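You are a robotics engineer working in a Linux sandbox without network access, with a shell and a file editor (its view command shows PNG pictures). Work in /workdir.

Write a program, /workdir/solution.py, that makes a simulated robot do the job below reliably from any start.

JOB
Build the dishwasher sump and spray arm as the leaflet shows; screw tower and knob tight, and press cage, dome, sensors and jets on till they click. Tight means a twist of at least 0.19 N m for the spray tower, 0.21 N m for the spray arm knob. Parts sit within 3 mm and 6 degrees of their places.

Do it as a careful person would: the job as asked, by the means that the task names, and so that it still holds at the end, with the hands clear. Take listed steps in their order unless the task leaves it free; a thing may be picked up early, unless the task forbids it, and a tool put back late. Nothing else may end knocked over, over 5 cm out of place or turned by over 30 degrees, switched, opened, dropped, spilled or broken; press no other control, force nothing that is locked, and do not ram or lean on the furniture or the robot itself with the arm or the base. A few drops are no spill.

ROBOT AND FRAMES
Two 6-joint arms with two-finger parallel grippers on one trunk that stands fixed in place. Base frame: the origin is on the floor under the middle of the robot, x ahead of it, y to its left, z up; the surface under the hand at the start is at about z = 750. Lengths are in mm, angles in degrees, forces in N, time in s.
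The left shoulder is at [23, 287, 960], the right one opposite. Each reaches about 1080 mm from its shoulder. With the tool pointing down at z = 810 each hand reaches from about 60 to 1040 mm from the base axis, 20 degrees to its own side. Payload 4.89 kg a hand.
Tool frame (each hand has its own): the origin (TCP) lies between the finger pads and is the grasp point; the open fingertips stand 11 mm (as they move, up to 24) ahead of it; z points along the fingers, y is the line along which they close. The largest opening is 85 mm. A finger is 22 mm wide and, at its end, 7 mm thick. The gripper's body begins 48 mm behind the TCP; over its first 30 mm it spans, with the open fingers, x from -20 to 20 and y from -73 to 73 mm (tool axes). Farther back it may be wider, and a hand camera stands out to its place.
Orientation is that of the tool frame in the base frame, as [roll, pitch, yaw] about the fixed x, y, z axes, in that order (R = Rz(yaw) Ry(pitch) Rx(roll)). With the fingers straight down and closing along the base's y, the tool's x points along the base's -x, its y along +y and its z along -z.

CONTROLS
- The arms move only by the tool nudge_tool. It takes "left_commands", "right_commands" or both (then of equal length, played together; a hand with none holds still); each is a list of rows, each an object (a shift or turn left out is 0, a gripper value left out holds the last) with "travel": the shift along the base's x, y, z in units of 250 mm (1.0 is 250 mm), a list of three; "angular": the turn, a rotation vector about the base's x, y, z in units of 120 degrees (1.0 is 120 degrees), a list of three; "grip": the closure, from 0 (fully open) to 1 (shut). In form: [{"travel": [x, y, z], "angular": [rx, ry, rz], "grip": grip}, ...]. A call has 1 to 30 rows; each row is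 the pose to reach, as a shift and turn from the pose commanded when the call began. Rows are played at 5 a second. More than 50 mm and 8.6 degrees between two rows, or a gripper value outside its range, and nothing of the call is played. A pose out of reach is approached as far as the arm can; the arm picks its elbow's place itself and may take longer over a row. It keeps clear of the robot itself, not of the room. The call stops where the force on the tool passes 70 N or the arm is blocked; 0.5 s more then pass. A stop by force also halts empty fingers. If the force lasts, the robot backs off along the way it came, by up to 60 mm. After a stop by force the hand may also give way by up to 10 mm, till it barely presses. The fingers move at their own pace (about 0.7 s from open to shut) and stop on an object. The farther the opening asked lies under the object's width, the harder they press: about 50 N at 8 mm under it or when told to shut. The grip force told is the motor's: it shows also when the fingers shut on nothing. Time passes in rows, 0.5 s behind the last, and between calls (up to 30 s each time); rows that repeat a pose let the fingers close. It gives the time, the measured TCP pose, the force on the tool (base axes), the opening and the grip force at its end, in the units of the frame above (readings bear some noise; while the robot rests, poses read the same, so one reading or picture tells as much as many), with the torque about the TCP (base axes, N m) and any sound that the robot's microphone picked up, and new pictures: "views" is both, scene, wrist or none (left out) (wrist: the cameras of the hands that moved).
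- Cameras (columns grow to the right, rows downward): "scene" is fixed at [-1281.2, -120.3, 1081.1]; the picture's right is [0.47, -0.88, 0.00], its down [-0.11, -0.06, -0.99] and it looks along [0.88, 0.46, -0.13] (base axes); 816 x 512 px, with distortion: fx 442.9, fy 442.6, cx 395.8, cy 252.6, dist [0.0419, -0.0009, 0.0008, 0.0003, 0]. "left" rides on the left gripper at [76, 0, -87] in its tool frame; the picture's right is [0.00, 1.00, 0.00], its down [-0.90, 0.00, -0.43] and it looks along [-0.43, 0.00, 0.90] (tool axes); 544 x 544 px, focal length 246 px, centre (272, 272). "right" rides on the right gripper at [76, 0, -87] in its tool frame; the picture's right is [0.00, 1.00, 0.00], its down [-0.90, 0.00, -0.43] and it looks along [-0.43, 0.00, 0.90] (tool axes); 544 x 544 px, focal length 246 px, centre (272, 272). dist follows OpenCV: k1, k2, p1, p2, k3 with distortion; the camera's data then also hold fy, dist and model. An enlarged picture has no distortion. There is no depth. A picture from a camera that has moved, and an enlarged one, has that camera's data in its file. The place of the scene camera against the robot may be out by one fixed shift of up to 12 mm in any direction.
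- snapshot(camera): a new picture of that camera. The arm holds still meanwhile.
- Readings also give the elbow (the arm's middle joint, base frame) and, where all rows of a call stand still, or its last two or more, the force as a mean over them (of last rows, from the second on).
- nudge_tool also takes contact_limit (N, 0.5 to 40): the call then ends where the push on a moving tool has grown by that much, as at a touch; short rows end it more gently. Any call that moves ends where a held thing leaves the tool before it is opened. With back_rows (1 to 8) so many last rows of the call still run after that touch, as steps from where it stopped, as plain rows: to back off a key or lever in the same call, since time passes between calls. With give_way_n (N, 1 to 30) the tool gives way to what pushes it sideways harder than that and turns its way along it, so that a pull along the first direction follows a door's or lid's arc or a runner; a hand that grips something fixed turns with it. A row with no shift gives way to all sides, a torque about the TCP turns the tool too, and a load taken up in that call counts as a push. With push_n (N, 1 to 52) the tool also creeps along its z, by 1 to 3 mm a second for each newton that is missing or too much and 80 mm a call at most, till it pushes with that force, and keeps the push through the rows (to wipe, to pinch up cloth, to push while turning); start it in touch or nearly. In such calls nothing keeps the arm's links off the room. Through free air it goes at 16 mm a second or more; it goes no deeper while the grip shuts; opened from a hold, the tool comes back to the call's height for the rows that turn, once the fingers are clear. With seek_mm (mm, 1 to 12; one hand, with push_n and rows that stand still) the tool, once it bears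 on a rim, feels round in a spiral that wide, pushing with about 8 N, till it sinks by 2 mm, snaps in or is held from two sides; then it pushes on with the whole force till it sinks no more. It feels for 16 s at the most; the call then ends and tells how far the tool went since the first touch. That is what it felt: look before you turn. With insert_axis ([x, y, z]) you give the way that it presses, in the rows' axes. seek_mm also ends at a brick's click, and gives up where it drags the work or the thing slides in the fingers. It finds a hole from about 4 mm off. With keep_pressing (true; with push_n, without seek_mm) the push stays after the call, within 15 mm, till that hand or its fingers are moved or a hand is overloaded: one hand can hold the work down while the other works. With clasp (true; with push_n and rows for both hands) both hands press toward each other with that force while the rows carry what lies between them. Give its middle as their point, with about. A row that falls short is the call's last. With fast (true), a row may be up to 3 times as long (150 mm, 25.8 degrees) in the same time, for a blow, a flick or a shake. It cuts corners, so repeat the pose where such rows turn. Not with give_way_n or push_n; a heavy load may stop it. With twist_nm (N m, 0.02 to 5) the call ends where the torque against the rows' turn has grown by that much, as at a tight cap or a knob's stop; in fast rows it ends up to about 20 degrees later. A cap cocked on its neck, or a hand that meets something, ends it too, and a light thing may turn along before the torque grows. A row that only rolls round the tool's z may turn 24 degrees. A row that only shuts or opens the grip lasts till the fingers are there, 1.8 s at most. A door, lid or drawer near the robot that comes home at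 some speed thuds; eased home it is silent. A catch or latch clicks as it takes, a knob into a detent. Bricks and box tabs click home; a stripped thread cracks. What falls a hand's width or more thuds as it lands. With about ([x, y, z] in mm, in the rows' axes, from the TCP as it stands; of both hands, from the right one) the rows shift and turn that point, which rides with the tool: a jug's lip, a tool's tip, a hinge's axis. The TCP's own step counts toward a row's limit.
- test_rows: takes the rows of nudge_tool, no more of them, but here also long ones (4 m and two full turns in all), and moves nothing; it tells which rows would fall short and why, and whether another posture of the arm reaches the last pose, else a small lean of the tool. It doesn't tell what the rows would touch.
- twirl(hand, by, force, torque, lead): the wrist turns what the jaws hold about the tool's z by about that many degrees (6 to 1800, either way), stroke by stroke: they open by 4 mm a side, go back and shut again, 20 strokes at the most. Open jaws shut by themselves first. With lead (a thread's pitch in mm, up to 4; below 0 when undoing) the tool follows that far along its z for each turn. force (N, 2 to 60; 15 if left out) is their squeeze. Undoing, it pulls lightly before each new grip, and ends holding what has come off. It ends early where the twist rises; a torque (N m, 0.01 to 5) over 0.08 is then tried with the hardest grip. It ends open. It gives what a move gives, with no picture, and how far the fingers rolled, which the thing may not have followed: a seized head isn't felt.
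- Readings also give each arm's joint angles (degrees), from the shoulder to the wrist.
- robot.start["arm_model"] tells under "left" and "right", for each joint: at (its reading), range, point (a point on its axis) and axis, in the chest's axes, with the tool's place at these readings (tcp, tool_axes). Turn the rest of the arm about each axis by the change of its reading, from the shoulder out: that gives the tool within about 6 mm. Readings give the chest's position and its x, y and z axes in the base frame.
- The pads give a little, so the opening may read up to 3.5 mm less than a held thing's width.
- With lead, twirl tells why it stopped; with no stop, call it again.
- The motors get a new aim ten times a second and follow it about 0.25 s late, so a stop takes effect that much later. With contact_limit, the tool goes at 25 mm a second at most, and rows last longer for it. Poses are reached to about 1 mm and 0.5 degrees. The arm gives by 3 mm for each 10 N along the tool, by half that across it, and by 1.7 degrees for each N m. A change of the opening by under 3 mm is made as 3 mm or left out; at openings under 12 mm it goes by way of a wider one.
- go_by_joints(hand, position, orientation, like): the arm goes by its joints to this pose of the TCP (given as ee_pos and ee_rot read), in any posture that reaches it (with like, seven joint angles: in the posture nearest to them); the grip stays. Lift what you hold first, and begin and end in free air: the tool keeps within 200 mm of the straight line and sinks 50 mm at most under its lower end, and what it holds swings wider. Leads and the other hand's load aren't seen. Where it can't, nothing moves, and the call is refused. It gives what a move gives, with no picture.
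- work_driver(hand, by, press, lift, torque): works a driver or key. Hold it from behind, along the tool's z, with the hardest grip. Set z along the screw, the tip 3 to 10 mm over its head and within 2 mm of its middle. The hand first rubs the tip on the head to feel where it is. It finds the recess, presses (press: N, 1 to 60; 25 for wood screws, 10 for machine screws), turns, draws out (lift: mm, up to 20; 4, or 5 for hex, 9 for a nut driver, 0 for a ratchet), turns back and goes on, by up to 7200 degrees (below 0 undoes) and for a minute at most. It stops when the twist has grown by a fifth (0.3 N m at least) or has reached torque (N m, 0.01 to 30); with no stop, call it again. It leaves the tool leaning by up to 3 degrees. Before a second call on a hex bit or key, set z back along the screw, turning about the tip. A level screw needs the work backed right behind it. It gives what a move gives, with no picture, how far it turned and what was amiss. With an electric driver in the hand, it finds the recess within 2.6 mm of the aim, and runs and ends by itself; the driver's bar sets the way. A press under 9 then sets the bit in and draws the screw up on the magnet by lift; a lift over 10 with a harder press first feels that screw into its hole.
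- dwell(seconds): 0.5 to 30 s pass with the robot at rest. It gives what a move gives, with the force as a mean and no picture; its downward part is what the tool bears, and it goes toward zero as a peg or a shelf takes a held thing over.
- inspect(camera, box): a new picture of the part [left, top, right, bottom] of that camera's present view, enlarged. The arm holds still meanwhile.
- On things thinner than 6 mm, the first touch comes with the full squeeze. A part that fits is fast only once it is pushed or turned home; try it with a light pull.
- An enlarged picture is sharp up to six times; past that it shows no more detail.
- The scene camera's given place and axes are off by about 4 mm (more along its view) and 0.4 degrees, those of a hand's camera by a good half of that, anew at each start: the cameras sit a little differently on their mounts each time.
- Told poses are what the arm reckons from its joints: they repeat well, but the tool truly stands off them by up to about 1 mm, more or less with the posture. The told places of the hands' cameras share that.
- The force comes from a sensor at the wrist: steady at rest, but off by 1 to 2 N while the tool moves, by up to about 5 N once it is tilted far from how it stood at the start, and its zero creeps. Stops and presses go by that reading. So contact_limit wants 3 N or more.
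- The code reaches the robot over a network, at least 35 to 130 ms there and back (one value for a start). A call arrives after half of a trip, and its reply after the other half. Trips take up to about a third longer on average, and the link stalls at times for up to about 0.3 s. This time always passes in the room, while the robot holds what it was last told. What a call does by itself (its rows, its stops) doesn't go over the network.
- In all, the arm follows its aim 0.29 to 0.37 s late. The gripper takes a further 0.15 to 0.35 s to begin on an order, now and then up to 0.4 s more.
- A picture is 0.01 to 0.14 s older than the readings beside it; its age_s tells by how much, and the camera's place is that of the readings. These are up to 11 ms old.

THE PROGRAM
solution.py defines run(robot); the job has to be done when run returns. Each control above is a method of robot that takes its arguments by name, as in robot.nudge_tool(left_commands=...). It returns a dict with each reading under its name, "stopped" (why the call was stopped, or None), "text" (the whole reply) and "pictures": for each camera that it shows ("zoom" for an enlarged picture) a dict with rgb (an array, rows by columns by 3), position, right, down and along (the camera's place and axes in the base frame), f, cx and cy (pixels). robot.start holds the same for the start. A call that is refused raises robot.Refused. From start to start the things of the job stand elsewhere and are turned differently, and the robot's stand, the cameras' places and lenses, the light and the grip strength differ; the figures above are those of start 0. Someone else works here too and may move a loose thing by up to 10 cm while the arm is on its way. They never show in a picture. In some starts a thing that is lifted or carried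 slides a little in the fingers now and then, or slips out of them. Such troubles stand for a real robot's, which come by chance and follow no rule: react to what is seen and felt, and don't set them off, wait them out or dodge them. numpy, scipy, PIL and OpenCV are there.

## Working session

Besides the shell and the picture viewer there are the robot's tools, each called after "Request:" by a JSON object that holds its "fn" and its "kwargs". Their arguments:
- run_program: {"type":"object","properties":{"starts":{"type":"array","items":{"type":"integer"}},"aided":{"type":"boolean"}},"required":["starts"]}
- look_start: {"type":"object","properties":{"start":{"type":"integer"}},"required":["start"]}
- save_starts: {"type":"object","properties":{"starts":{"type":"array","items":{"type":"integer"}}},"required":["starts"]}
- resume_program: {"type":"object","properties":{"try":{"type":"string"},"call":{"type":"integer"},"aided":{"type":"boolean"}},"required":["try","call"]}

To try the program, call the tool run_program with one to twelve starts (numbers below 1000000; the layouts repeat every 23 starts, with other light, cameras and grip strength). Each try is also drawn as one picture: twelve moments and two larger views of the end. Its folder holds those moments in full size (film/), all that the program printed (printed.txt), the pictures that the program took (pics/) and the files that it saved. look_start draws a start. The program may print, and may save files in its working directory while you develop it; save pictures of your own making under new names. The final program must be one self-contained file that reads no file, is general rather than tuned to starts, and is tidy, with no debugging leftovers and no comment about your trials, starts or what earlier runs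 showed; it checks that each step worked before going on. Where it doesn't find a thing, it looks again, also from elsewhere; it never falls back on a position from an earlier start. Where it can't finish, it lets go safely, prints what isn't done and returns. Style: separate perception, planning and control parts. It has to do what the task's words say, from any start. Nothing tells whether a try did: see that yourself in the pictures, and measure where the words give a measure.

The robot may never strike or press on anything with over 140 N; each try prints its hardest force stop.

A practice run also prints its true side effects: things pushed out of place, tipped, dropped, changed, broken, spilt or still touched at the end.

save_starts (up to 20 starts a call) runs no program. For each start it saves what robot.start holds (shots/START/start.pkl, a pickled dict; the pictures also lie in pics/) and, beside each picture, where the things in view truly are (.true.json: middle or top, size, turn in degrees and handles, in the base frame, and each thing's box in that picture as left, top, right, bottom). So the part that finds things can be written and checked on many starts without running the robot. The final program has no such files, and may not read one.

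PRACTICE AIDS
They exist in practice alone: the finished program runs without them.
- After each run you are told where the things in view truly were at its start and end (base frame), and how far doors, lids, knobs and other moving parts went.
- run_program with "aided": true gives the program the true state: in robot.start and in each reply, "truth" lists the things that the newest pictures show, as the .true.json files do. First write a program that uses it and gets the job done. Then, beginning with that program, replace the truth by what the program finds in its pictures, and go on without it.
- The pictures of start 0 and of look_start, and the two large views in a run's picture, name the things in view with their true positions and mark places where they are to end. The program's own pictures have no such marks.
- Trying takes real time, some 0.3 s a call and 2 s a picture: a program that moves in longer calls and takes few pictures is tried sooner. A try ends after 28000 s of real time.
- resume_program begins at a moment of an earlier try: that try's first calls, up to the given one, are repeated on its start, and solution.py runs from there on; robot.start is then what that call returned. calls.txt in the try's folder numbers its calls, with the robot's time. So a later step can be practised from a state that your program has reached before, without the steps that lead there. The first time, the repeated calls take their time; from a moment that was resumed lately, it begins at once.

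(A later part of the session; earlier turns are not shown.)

View /workdir/tmp/o.png

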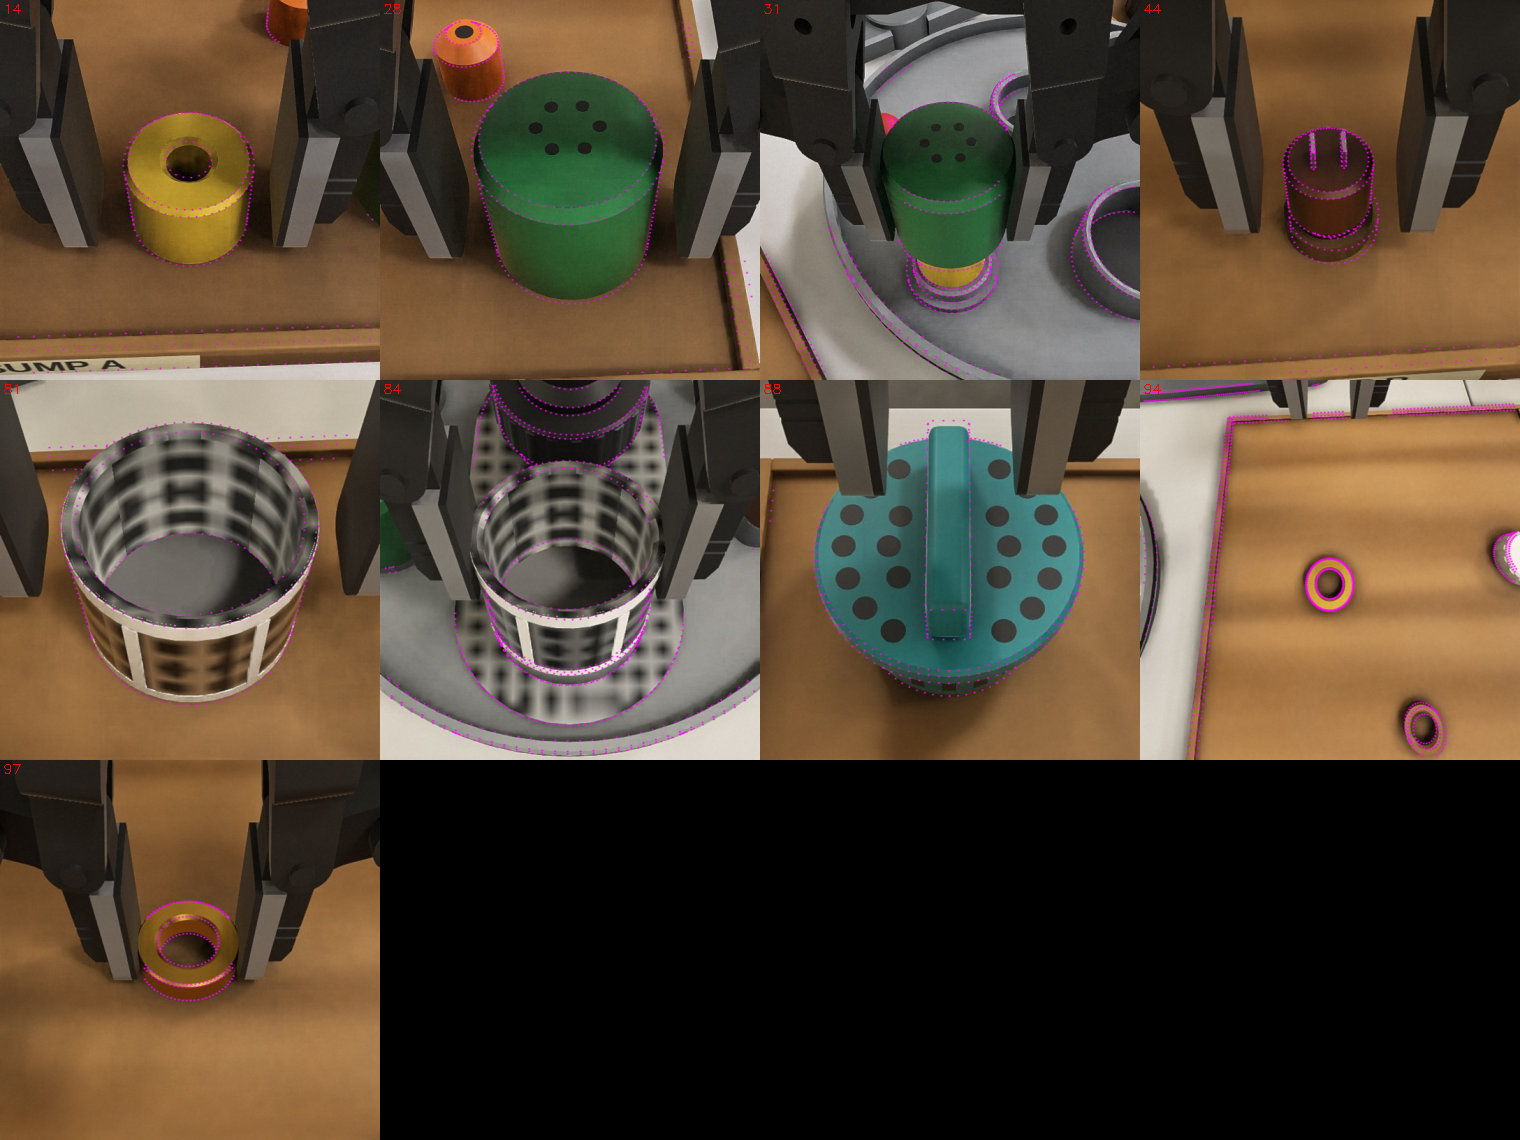

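```bash
cd /workdir && ls && wc -l src/*
```

```text
__pycache__
build.py
dev.py
dev_log.py
exp1.py
exp2.py
exp3.py
exp4.py
exp5.py
exp6.py
exp7.py
exp8.py
exp9.py
exph.py
fit_h.py
fitdev.py
geo.py
mont.py
pics
runs
shots
show.py
solution.py
src
start0
t1.py
t10.py
t11.py
t12.py
t13.py
t14.py
t15.py
t16.py
t17.py
t18.py
t2.py
t3.py
t4.py
t5.py
t6.py
t7.py
t8.py
t9.py
tmp
truth.py
vis.py
   278 src/a_geometry.py
   169 src/b_models.py
   416 src/c_perception.py
   176 src/d_scene.py
   345 src/e_planning.py
   451 src/f_control.py
   205 src/g_job.py
  2040 total
```

```bash
cd /workdir && cat src/a_geometry.py src/b_models.py
```

```text
"""Builds the dishwasher sump and spray arm, step by step as the leaflet shows.

The file has five parts: geometry, models of the things, perception (hand cameras only),
planning (grips, viewpoints, clearance) and control, followed by the job itself.
Lengths are in mm, angles in degrees, forces in N; poses are 4 x 4 matrices.
"""
import itertools
import math
from dataclasses import dataclass, replace

import cv2
import numpy as np
from scipy.spatial.transform import Rotation

# ======================================================================================
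# Geometry
# ======================================================================================

X, Y, Z = np.eye(3)


def unit(vectors):
    vectors = np.asarray(vectors, float)
    return vectors / np.maximum(np.linalg.norm(vectors, axis=-1, keepdims=True), 1e-9)


def shift(*offset):
    pose = np.eye(4)
    pose[:3, 3] = np.hstack(offset)
    return pose


def turn(vector, about=None):
    """Pose that turns by a rotation vector, about the origin or a given point."""
    pose = np.eye(4)
    pose[:3, :3] = cv2.Rodrigues(np.radians(np.asarray(vector, float)))[0]
    if about is not None:
        pose[:3, 3] = about - pose[:3, :3] @ about
    return pose


def inverse(pose):
    return np.linalg.inv(pose)


def carry(pose, points):
    return np.asarray(points, float) @ pose[:3, :3].T + pose[:3, 3]


def origin(pose):
    return pose[:3, 3].copy()


def rotation_vector(pose):
    return Rotation.from_matrix(pose[:3, :3]).as_rotvec(degrees=True)


def heading(pose):
    """Direction of a pose's x axis, seen from above."""
    return math.degrees(math.atan2(pose[1, 0], pose[0, 0]))


def tilt(pose):
    """Angle between a pose's z axis and the vertical."""
    return math.degrees(math.acos(np.clip(pose[2, 2], -1, 1)))


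def wrap(angle, period=360):
    return (angle + period / 2) % period - period / 2


def swing(start, end):
    """Rotation vector of the shortest turn from one direction to another."""
    axis = np.cross(start, end)
    if np.linalg.norm(axis) < 1e-9:
        axis = np.cross(start, X if abs(start[0]) < 0.9 else Y)
    return unit(axis) * math.degrees(math.acos(np.clip(np.dot(start, end), -1, 1)))


def level(pose):
    """The same pose with its z axis swung to the vertical."""
    return turn(swing(pose[:3, 2], Z), origin(pose)) @ pose


def ring(count, start=0.0):
    """Level unit vectors, evenly spread over a full turn."""
    angles = np.radians(start) + np.arange(count) * 2 * math.pi / count
    return np.stack([np.cos(angles), np.sin(angles), np.zeros(count)], axis=1)


def line(start, end, step):
    """Points along a line, the ends left out, and the line's direction at each."""
    count = max(1, round(np.linalg.norm(end - start) / step))
    points = start + (np.arange(count)[:, None] + 0.5) / count * (end - start)
    return points, np.tile(unit(end - start), (count, 1))


def circle(centre, radius, step):
    """Points of a level circle and its tangents."""
    spokes = ring(int(np.clip(2 * math.pi * radius / step, 12, 160)))
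    return centre + radius * spokes, np.cross(Z, spokes)


def stacked(pairs):
    """Joins a list of (points, directions)."""
    return tuple(np.vstack(column) for column in zip(*pairs))


class Lathe:
    """Solid of revolution about a vertical axis.

    The outline lists (radius, height) from the foot up. A bore (radius, from, to) is hollow.
    """

    def __init__(self, colour, outline, at=(0, 0), bore=None):
        self.colour, self.bore = colour, bore
        self.radii, self.heights = np.array(outline, float).T
        self.foot = np.array([*at, 0.0])
        self.centre = self.foot + Z * (self.heights[0] + self.heights[-1]) / 2
        self.reach = math.hypot(self.radii.max(), np.ptp(self.heights) / 2)

    def contains(self, points, skin):
        radius = np.hypot(points[..., 0] - self.foot[0], points[..., 1] - self.foot[1])
        height = points[..., 2]
        inside = (radius < np.interp(height, self.heights, self.radii) - skin) \
            & (height > self.heights[0] + skin) & (height < self.heights[-1] - skin)
        if self.bore:
            width, low, high = self.bore
            inside &= (radius > width + skin) | (height < low - skin) | (height > high + skin)
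        return inside

    def edges(self, eye, step):
        """Creases, and the outline as seen from the eye: points and tangents."""
        corners = list(zip(self.radii, self.heights))
        rims = [corner for corner in corners if corner[0] > 0]
        if self.bore:
            rims += [(self.bore[0], height) for height in self.bore[1:]]
        found = [circle(self.foot + Z * height, radius, step) for radius, height in rims]
        sight = eye - self.foot
        distance, bearing = math.hypot(*sight[:2]) + 1e-6, math.atan2(sight[1], sight[0])
        for (r0, z0), (r1, z1) in zip(corners, corners[1:]):
            if z1 - z0 < 2:
                continue
            cosine = (r0 + (r1 - r0) / (z1 - z0) * (sight[2] - z0)) / distance
            for side in (-1, 1) if abs(cosine) < 0.98 else ():
                angle = bearing + side * math.acos(cosine)
                spoke = np.array([math.cos(angle), math.sin(angle), 0])
                found.append(line(self.foot + r0 * spoke + z0 * Z, self.foot + r1 * spoke + z1 * Z, step))
        return stacked(found)

    def surface(self, step):
        """Points spread over the outside, and the normals there."""
        bore, low, high = self.bore or (0, math.inf, -math.inf)
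        corners = [(bore if low <= self.heights[0] else 0, self.heights[0]),
                   *zip(self.radii, self.heights),
                   (bore if high >= self.heights[-1] else 0, self.heights[-1])]
        found = []
        for start, end in zip(np.array(corners), np.array(corners[1:])):
            if np.linalg.norm(end - start) < 0.1:
                continue
            for (radius, height), (outward, upward) in zip(*line(start, end, step)):
                spokes = ring(max(3, round(2 * math.pi * radius / step)), 7 * height)
                found.append((self.foot + radius * spokes + height * Z, upward * spokes - outward * Z))
        return stacked(found)


class Prism:
    """Upright prism over a convex outline, with round holes (x, y, radius) through it."""

    def __init__(self, colour, outline, low, high, holes=()):
        self.colour, self.low, self.high, self.holes = colour, low, high, holes
        outline = cv2.convexHull(np.array(outline, np.float32), clockwise=False)[:, 0].astype(float)
        self.corners = np.column_stack([outline, np.zeros(len(outline))])
        self.sides = list(zip(self.corners, np.roll(self.corners, -1, axis=0)))
        self.normals = np.array([unit(np.cross(end - start, Z)) for start, end in self.sides])
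        self.offsets = (self.normals * self.corners).sum(axis=1)
        self.centre = (self.corners.min(axis=0) + self.corners.max(axis=0) + Z * (low + high)) / 2
        self.reach = np.linalg.norm(self.corners + Z * low - self.centre, axis=1).max()

    def covers(self, points, skin):
        inside = (points @ self.normals.T < self.offsets - skin).all(axis=-1)
        for x, y, radius in self.holes:
            inside &= np.hypot(points[..., 0] - x, points[..., 1] - y) > radius + skin
        return inside

    def contains(self, points, skin):
        return self.covers(points, skin) & (points[..., 2] > self.low + skin) & (points[..., 2] < self.high - skin)

    def edges(self, eye, step):
        found = []
        for height in (self.low, self.high):
            found += [line(start + Z * height, end + Z * height, step) for start, end in self.sides]
            found += [circle(np.array([x, y, height]), radius, step) for x, y, radius in self.holes]
        if len(self.corners) == 4:
            found += [line(corner + Z * self.low, corner + Z * self.high, step) for corner in self.corners]
        return stacked(found)

    def surface(self, step):
        low, high = self.corners.min(axis=0), self.corners.max(axis=0)
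        xs, ys, zs = (line(a * X, b * X, step)[0][:, 0]
                      for a, b in zip((*low[:2], self.low), (*high[:2], self.high)))
        face = np.array([(x, y, 0) for x in xs for y in ys])
        face = face[self.covers(face, 0)]
        found = [(face + Z * height, np.tile(Z * side, (len(face), 1)))
                 for height, side in ((self.low, -1), (self.high, 1))]
        for (start, end), normal in zip(self.sides, self.normals):
            for height in zs:
                points = line(start + Z * height, end + Z * height, step)[0]
                found.append((points, np.tile(normal, (len(points), 1))))
        return stacked(found)


def block(colour, xs, ys, zs):
    return Prism(colour, list(itertools.product(xs, ys)), *zs)


class Shape:
    """Solids that make up one rigid thing; its origin lies under the middle of its foot."""

    def __init__(self, *solids, step=2.0):
        self.solids, self.step = solids, step
        faces = [solid.surface(step) for solid in solids]
        points, normals = stacked(faces)
        colours = np.repeat([solid.colour for solid in solids], [len(face[0]) for face in faces])
        outer = ~self.contains(points + 0.3 * normals, 0)
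        self.points, self.normals, self.colours = points[outer], normals[outer], colours[outer]
        self.colour = max(sorted(set(self.colours)), key=list(self.colours).count)
        self.height = self.points[:, 2].max()
        self.radius = np.hypot(*self.points[:, :2].T).max()
        self.wide = self.radius > 45
        self.middle = Z * self.height / 2
        self.reach = np.linalg.norm(self.points - self.middle, axis=1).max()
        foot = np.hypot(*self.points[self.points[:, 2] < 0.3, :2].T).max(initial=0)
        self.tipping = math.degrees(math.atan2(min(foot, 40), self.points[:, 2].mean()))

    def contains(self, points, skin):
        return np.any([solid.contains(points, skin) for solid in self.solids], axis=0)

    def edges(self, eye):
        points, tangents = stacked([solid.edges(eye, self.step * 0.75) for solid in self.solids])
        outer = ~self.contains(points, 0.2)
        return points[outer], tangents[outer]

    def hides(self, points, eye):
        """Which of the points lie behind the shape, seen from the eye."""
        hidden = np.zeros(len(points), bool)
        rays = unit(eye - points)
        for solid in self.solids:
            offset = solid.centre - points
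            along = (offset * rays).sum(axis=1)
            chord = solid.reach ** 2 - (offset ** 2).sum(axis=1) + along ** 2
            chord = np.sqrt(np.maximum(chord, 0))
            near, far = np.maximum(along - chord, 0.5), along + chord
            open_rays = np.nonzero((far > near) & ~hidden)[0]
            fractions = np.linspace(0, 1, int(np.clip(2 * solid.reach, 16, 48))) ** 1.6
            depths = near[open_rays, None] + (far - near)[open_rays, None] * fractions
            probes = points[open_rays, None] + depths[..., None] * rays[open_rays, None]
            hidden[open_rays] = solid.contains(probes, 0.15).any(axis=1)
        return hidden


@dataclass(eq=False)
class Body:
    """A shape at a pose in the base frame."""
    shape: Shape
    pose: np.ndarray

    @property
    def middle(self):
        return carry(self.pose, self.shape.middle)

    @property
    def points(self):
        return carry(self.pose, self.shape.points)

    def hides(self, points, eye):
        local = inverse(self.pose)
        return self.shape.hides(carry(local, points), carry(local, eye))
from a_geometry import *  # DEV
# ======================================================================================
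# Models of the things and of the hand
# ======================================================================================

WELL, BOSS, FLOAT_PIN, BALL_CUP = (0, -56), (0, 22), (-70, -22), (-68, 40)
HEAT_PORT, TURBIDITY_PORT = (72, -20), (68, 40)
NIPPLES = (-175, -95, 95, 175)

# Colours against the housing's grey: log red/green, log blue/green, their spread, range of log brightness.
PALETTE = {
    "black": (0.03, -0.04, 0.14, -2.5, -0.75), "blue": (-0.39, 0.5, 0.2, -1.0, 0.1),
    "brass": (0.3, -0.85, 0.2, -1.2, 0.1), "brown": (0.42, -0.22, 0.1, -1.3, -0.3),
    "cream": (0.07, -0.2, 0.08, -0.3, 0.6), "gold": (0.27, -0.87, 0.17, -1.0, 0.1),
    "green": (-0.5, -0.44, 0.17, -1.2, 0.0), "grey": (-0.01, 0.0, 0.08, -0.8, 0.15),
    "mesh": (0.05, -0.07, 0.13, -1.2, -0.05), "orange": (0.65, -0.72, 0.17, -0.9, 0.1),
    "red": (1.15, -0.13, 0.25, -1.3, -0.2), "steel": (0.03, -0.03, 0.15, -1.0, 0.6),
    "teal": (-0.62, 0.02, 0.18, -1.3, -0.1), "white": (0.04, -0.04, 0.1, -0.1, 0.8),
    "wood": (0.29, -0.43, 0.1, -1.0, 0.1), "yellow": (0.14, -0.92, 0.18, -0.7, 0.3)}

HOUSING = Shape(
    Lathe("grey", [(108, 30), (108, 42), (107.2, 43)], bore=(103.8, 35, 43)),
    Lathe("grey", [(27.5, 35), (27.5, 52.3), (26.8, 53)], WELL, (24.5, 35, 53)),
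    Lathe("grey", [(22, 35), (22, 56), (21, 57)], BOSS, (18.6, 49, 57)),
    Lathe("grey", [(3, 49), (3, 64.5), (1.6, 66)], BOSS),
    Lathe("grey", [(14.1, 35), (14.1, 47)], TURBIDITY_PORT, (10.9, 35, 47)),
    Lathe("grey", [(9.55, 35), (9.55, 47)], HEAT_PORT, (6.4, 35, 47)),
    Lathe("grey", [(16, 35), (16, 41), (13, 41), (13, 48), (12, 49)], BALL_CUP, (10, 43, 49)),
    Lathe("grey", [(18.5, 35), (18.5, 39), (15.5, 39), (15.5, 45), (14.7, 46)], FLOAT_PIN),
    Lathe("grey", [(4, 46), (4, 66.6), (2.6, 68)], FLOAT_PIN),
    step=3.0)

FLOAT = Shape(Lathe("yellow", [(13, 0), (13, 19), (12, 20)], bore=(4.5, 0, 20)))
BALL = Shape(Lathe("red", [(9.5 * math.sin(a), 9.5 - 9.5 * math.cos(a)) for a in np.linspace(0, math.pi, 9)]))
DOME = Shape(Lathe("green", [(18.5, 0), (18.5, 31.5), (16.7, 34), (0, 35)], bore=(16, 0, 31)))
CAGE = Shape(Lathe("white", [(16, 0), (16, 24), (15.2, 25)], bore=(13.4, 0, 22)))
HEAT_SENSOR = Shape(
    Lathe("brass", [(5, 0), (6, 1), (6, 4.8)]),
    Lathe("black", [(6, 4.8), (6, 6.6)]),
    Lathe("brass", [(6, 6.6), (6, 10)]),
    Lathe("brown", [(9, 10), (9, 23), (8, 24)]),
    *(block("steel", (x - 0.4, x + 0.4), (-2.4, 2.4), (24, 29)) for x in (-3, 3)),
    step=1.5)
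TURBIDITY_SENSOR = Shape(
    Lathe("brass", [(9.5, 0), (10.5, 1), (10.5, 10)]),
    Lathe("black", [(14, 10), (14, 23), (13, 24)]),
    block("white", (-7, 7), (-4.5, 4.5), (24, 31)))
SCREEN = Shape(
    Prism("mesh", np.vstack([42 * ring(40) - 37 * Y, 37.5 * ring(40) + 41 * Y])[:, :2], 0, 1.5,
          holes=((0, -37, 28), (0, 41, 22.6))),
    block("black", (-20, 20), (-1, 5), (1.5, 14)),
    step=3.0)
DIVERTER = Shape(
    Prism("cream", 18 * ring(36)[:, :2], 0, 3, holes=((12, 0, 4), (0, 0, 3.5))),
    Lathe("cream", [(7, 3), (7, 20), (6, 21)], bore=(3.5, 3, 21)))
TOWER = Shape(
    Lathe("black", [(27.5, 0), (27.5, 17), (26.7, 18), (19, 18), (19, 21.5), (15, 25), (15, 43), (14, 44),
                    (8, 44), (8, 77.3), (6.3, 79)], bore=(22.5, 0, 12)),
    step=2.5)
FINE_FILTER = Shape(Lathe("mesh", [(24, 0), (24, 34)], bore=(21.3, 2, 34)), step=2.5)
COARSE_FILTER = Shape(
    Lathe("teal", [(19.3, 0), (20.5, 1.2), (20.5, 30), (27, 30), (27, 34), (26.2, 35)]),
    block("teal", (-20, 20), (-4, 4), (35, 49)),
    step=2.5)
BEARING_RING = Shape(Lathe("gold", [(15, 0), (15, 7.4), (14.4, 8)], bore=(8.7, 0, 8)), step=1.5)
SPRAY_ARM = Shape(
    Lathe("grey", [(22, 0), (22, 17), (21, 18)], bore=(8.6, 0, 18)),
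    *(Prism("grey", [(side * x, half * y) for x, y in ((14, 19), (70, 19), (196, 13), (206, 9), (210, 2))
                     for half in (-1, 1)], 3, 14) for side in (-1, 1)),
    *(Lathe("grey", [(4.5, 14), (4.5, 19.8), (3.3, 21)], (x, 0), (2, 20.9, 21)) for x in NIPPLES),
    step=2.5)
KNOB = Shape(Lathe("white", [(16, 0), (16, 14.7), (14.7, 16)], bore=(8.2, 0, 11)))
ORANGE_JET, BLUE_JET = (Shape(Lathe(colour, [(8.5, 0), (8.5, 11.5), (4.5, 15)], bore=(4.7, 0, 9)), step=1.5)
                        for colour in ("orange", "blue"))

TRAY_SIZE, TRAY_FLOOR, TRAY_RIM = np.array([250.0, 238.0]), 8.0, 13.0
TRAY = Shape(
    block("wood", (-122, 122), (-116, 116), (0, TRAY_FLOOR)),
    *(block("wood", (side * 122, side * 125), (-119, 119), (0, TRAY_RIM)) for side in (-1, 1)),
    *(block("wood", (-122, 122), (side * 116, side * 119), (0, TRAY_RIM)) for side in (-1, 1)),
    step=4.0)
HOLDERS = {"left": (Shape(Lathe("wood", [(12.5, 0), (12.5, 4)], bore=(10, 0, 4))), (-92, -78)),
           "right": (Shape(Lathe("wood", [(10, 0), (10, 6)], bore=(7, 0, 6))), (0, -82))}
LEAFLET = Shape(block("white", (-260, 260), (0, 4), (0, 300)), step=8.0)

# The bench, in the housing's frame: x to the right, y toward the leaflet.
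TABLE_HEIGHT, DECK_HEIGHT = 750, 35
SIDES = {"left": -1, "right": 1}
TRAY_OFFSET, BENCH_WIDTH, BENCH_FRONT, BENCH_BACK = 260, 430, -190, 210
LEAFLET_LEAN, WALL_GAP = 30, 31


@dataclass(frozen=True)
class Hold:
    """Where the pads may bear on a part: its width there, and from which height to which."""
    width: float
    low: float
    high: float
    closing: float = None       # the direction to close along, unless the part is round there
    at: tuple = (0, 0)


@dataclass(frozen=True, eq=False)
class Kind:
    """A kind of part: how it is held and how it is fitted."""
    name: str
    shape: Shape
    holds: tuple
    place: tuple                # of its foot when it is home
    entry: float                # how high over that place it first meets its guide
    rest: float = 0             # how high over that place it rests till it is pressed or screwed
    fit: str = "loose"          # or "push", "click", "screw" or "jet"
    period: float = 0           # the turn after which it looks the same; 0 if it is round
    press: tuple = None         # height of the face to press on, the fingers' opening and direction of closing
    pitch: float = 0
    top: float = math.inf       # what stands over this height is too slight to be in the way

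    @property
    def solid(self):
        return self.shape.points[self.shape.points[:, 2] <= self.top]


KINDS = {kind.name: kind for kind in (
    Kind("float", FLOAT, (Hold(26, 1, 19),), (*FLOAT_PIN, 46), 22),
    Kind("ball", BALL, (Hold(19, 3.5, 9.5),), (*BALL_CUP, 43), 6),
    Kind("dome", DOME, (Hold(37, 2, 31),), (*FLOAT_PIN, 39.2), 29, 2.5, "click", press=(35, 0, 0)),
    Kind("cage", CAGE, (Hold(32, 2, 24),), (*BALL_CUP, 41.8), 21, 2.5, "click", press=(25, 0, 0)),
    Kind("heat sensor", HEAT_SENSOR, (Hold(18, 10.5, 23),), (*HEAT_PORT, 37.3), 10, 1.5, "click",
         period=180, press=(24, 7, 90), top=24),
    Kind("turbidity sensor", TURBIDITY_SENSOR, (Hold(28, 10.5, 23),), (*TURBIDITY_PORT, 37.3), 10, 2.5, "click",
         period=180, press=(31, 0, 0)),
    Kind("screen", SCREEN, (Hold(40, 2, 14, 0, (0, 2)),), (0, -19, 35.5), 22, period=360),
    Kind("diverter disc", DIVERTER, (Hold(14, 4, 20),), (*BOSS, 49.3), 17, period=360),
    Kind("tower", TOWER, (Hold(30, 25.5, 43),), (*BOSS, 49), 22, 7, "screw", pitch=2.4),
    Kind("fine filter", FINE_FILTER, (Hold(48, 2, 34),), (*WELL, 36), 17, 9, "push", press=(34, 38, 0)),
    Kind("coarse filter", COARSE_FILTER, (Hold(8, 36, 49, 90), Hold(41, 2, 28)), (*WELL, 40), 30, period=180),
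    Kind("bearing ring", BEARING_RING, (Hold(30, 0, 7.4),), (*BOSS, 93), 35),
    Kind("spray arm", SPRAY_ARM, (Hold(44, 0, 17, 90),), (*BOSS, 101), 27, period=180),
    Kind("knob", KNOB, (Hold(32, 6, 14.7),), (*BOSS, 119), 9, 8, "screw", pitch=2),
    Kind("orange jet", ORANGE_JET, (Hold(17, 0, 11.5),), (175, 0, 14), 7, 1, "jet", press=(15, 0, 0)),
    Kind("blue jet", BLUE_JET, (Hold(17, 0, 11.5),), (95, 0, 14), 7, 1, "jet", press=(15, 0, 0)))}
BLADE_HOLD = Hold(32, -4, 14, 90, (135, 0))

FULL_OPENING = 85.0
LINK_RADII, TRUNK_RADIUS = np.array([70, 60, 50]), 150
TRAVEL_HEIGHT, STROKE = 90, 150
PARKING = {"left": (350, 480, 1050), "right": (380, -420, 1050)}
FINGERS_DOWN = turn(Y * 180)


def fingertip(opening):
    """How far the fingertips stand ahead of the tool's origin."""
    return math.sqrt(57.15 ** 2 - (opening / 2 - 5.4) ** 2) - 32.4


def hand_boxes(opening):
    """The hand as boxes in the tool frame: rows of (x, y, z) ranges. The first two are the pads."""
    gap, tip = opening / 2, fingertip(opening)
    finger = [((-11, 11), (gap, gap + 7), (tip - 37, tip)),
              ((-11, 11), (gap + 7, gap + 14), (tip - 45, tip - 6)),
              ((-19, 19), (gap, min(gap + 40, 76)), (-48, tip - 42))]
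    boxes = [(xs, sorted(side * y for y in ys), zs) for xs, ys, zs in finger for side in (-1, 1)]
    boxes += [((-20, 20), (-75, 75), (-98, -48)), ((-38, 38), (-38, 38), (-240, -98)),
              ((-55, -37), (-18, 18), (-122, -82)), ((37, 98), (-15, 15), (-125, -80))]
    return np.array(boxes, float)


def corners_of(boxes):
    return boxes[:, (0, 1, 2), list(itertools.product((0, 1), repeat=3))]
```

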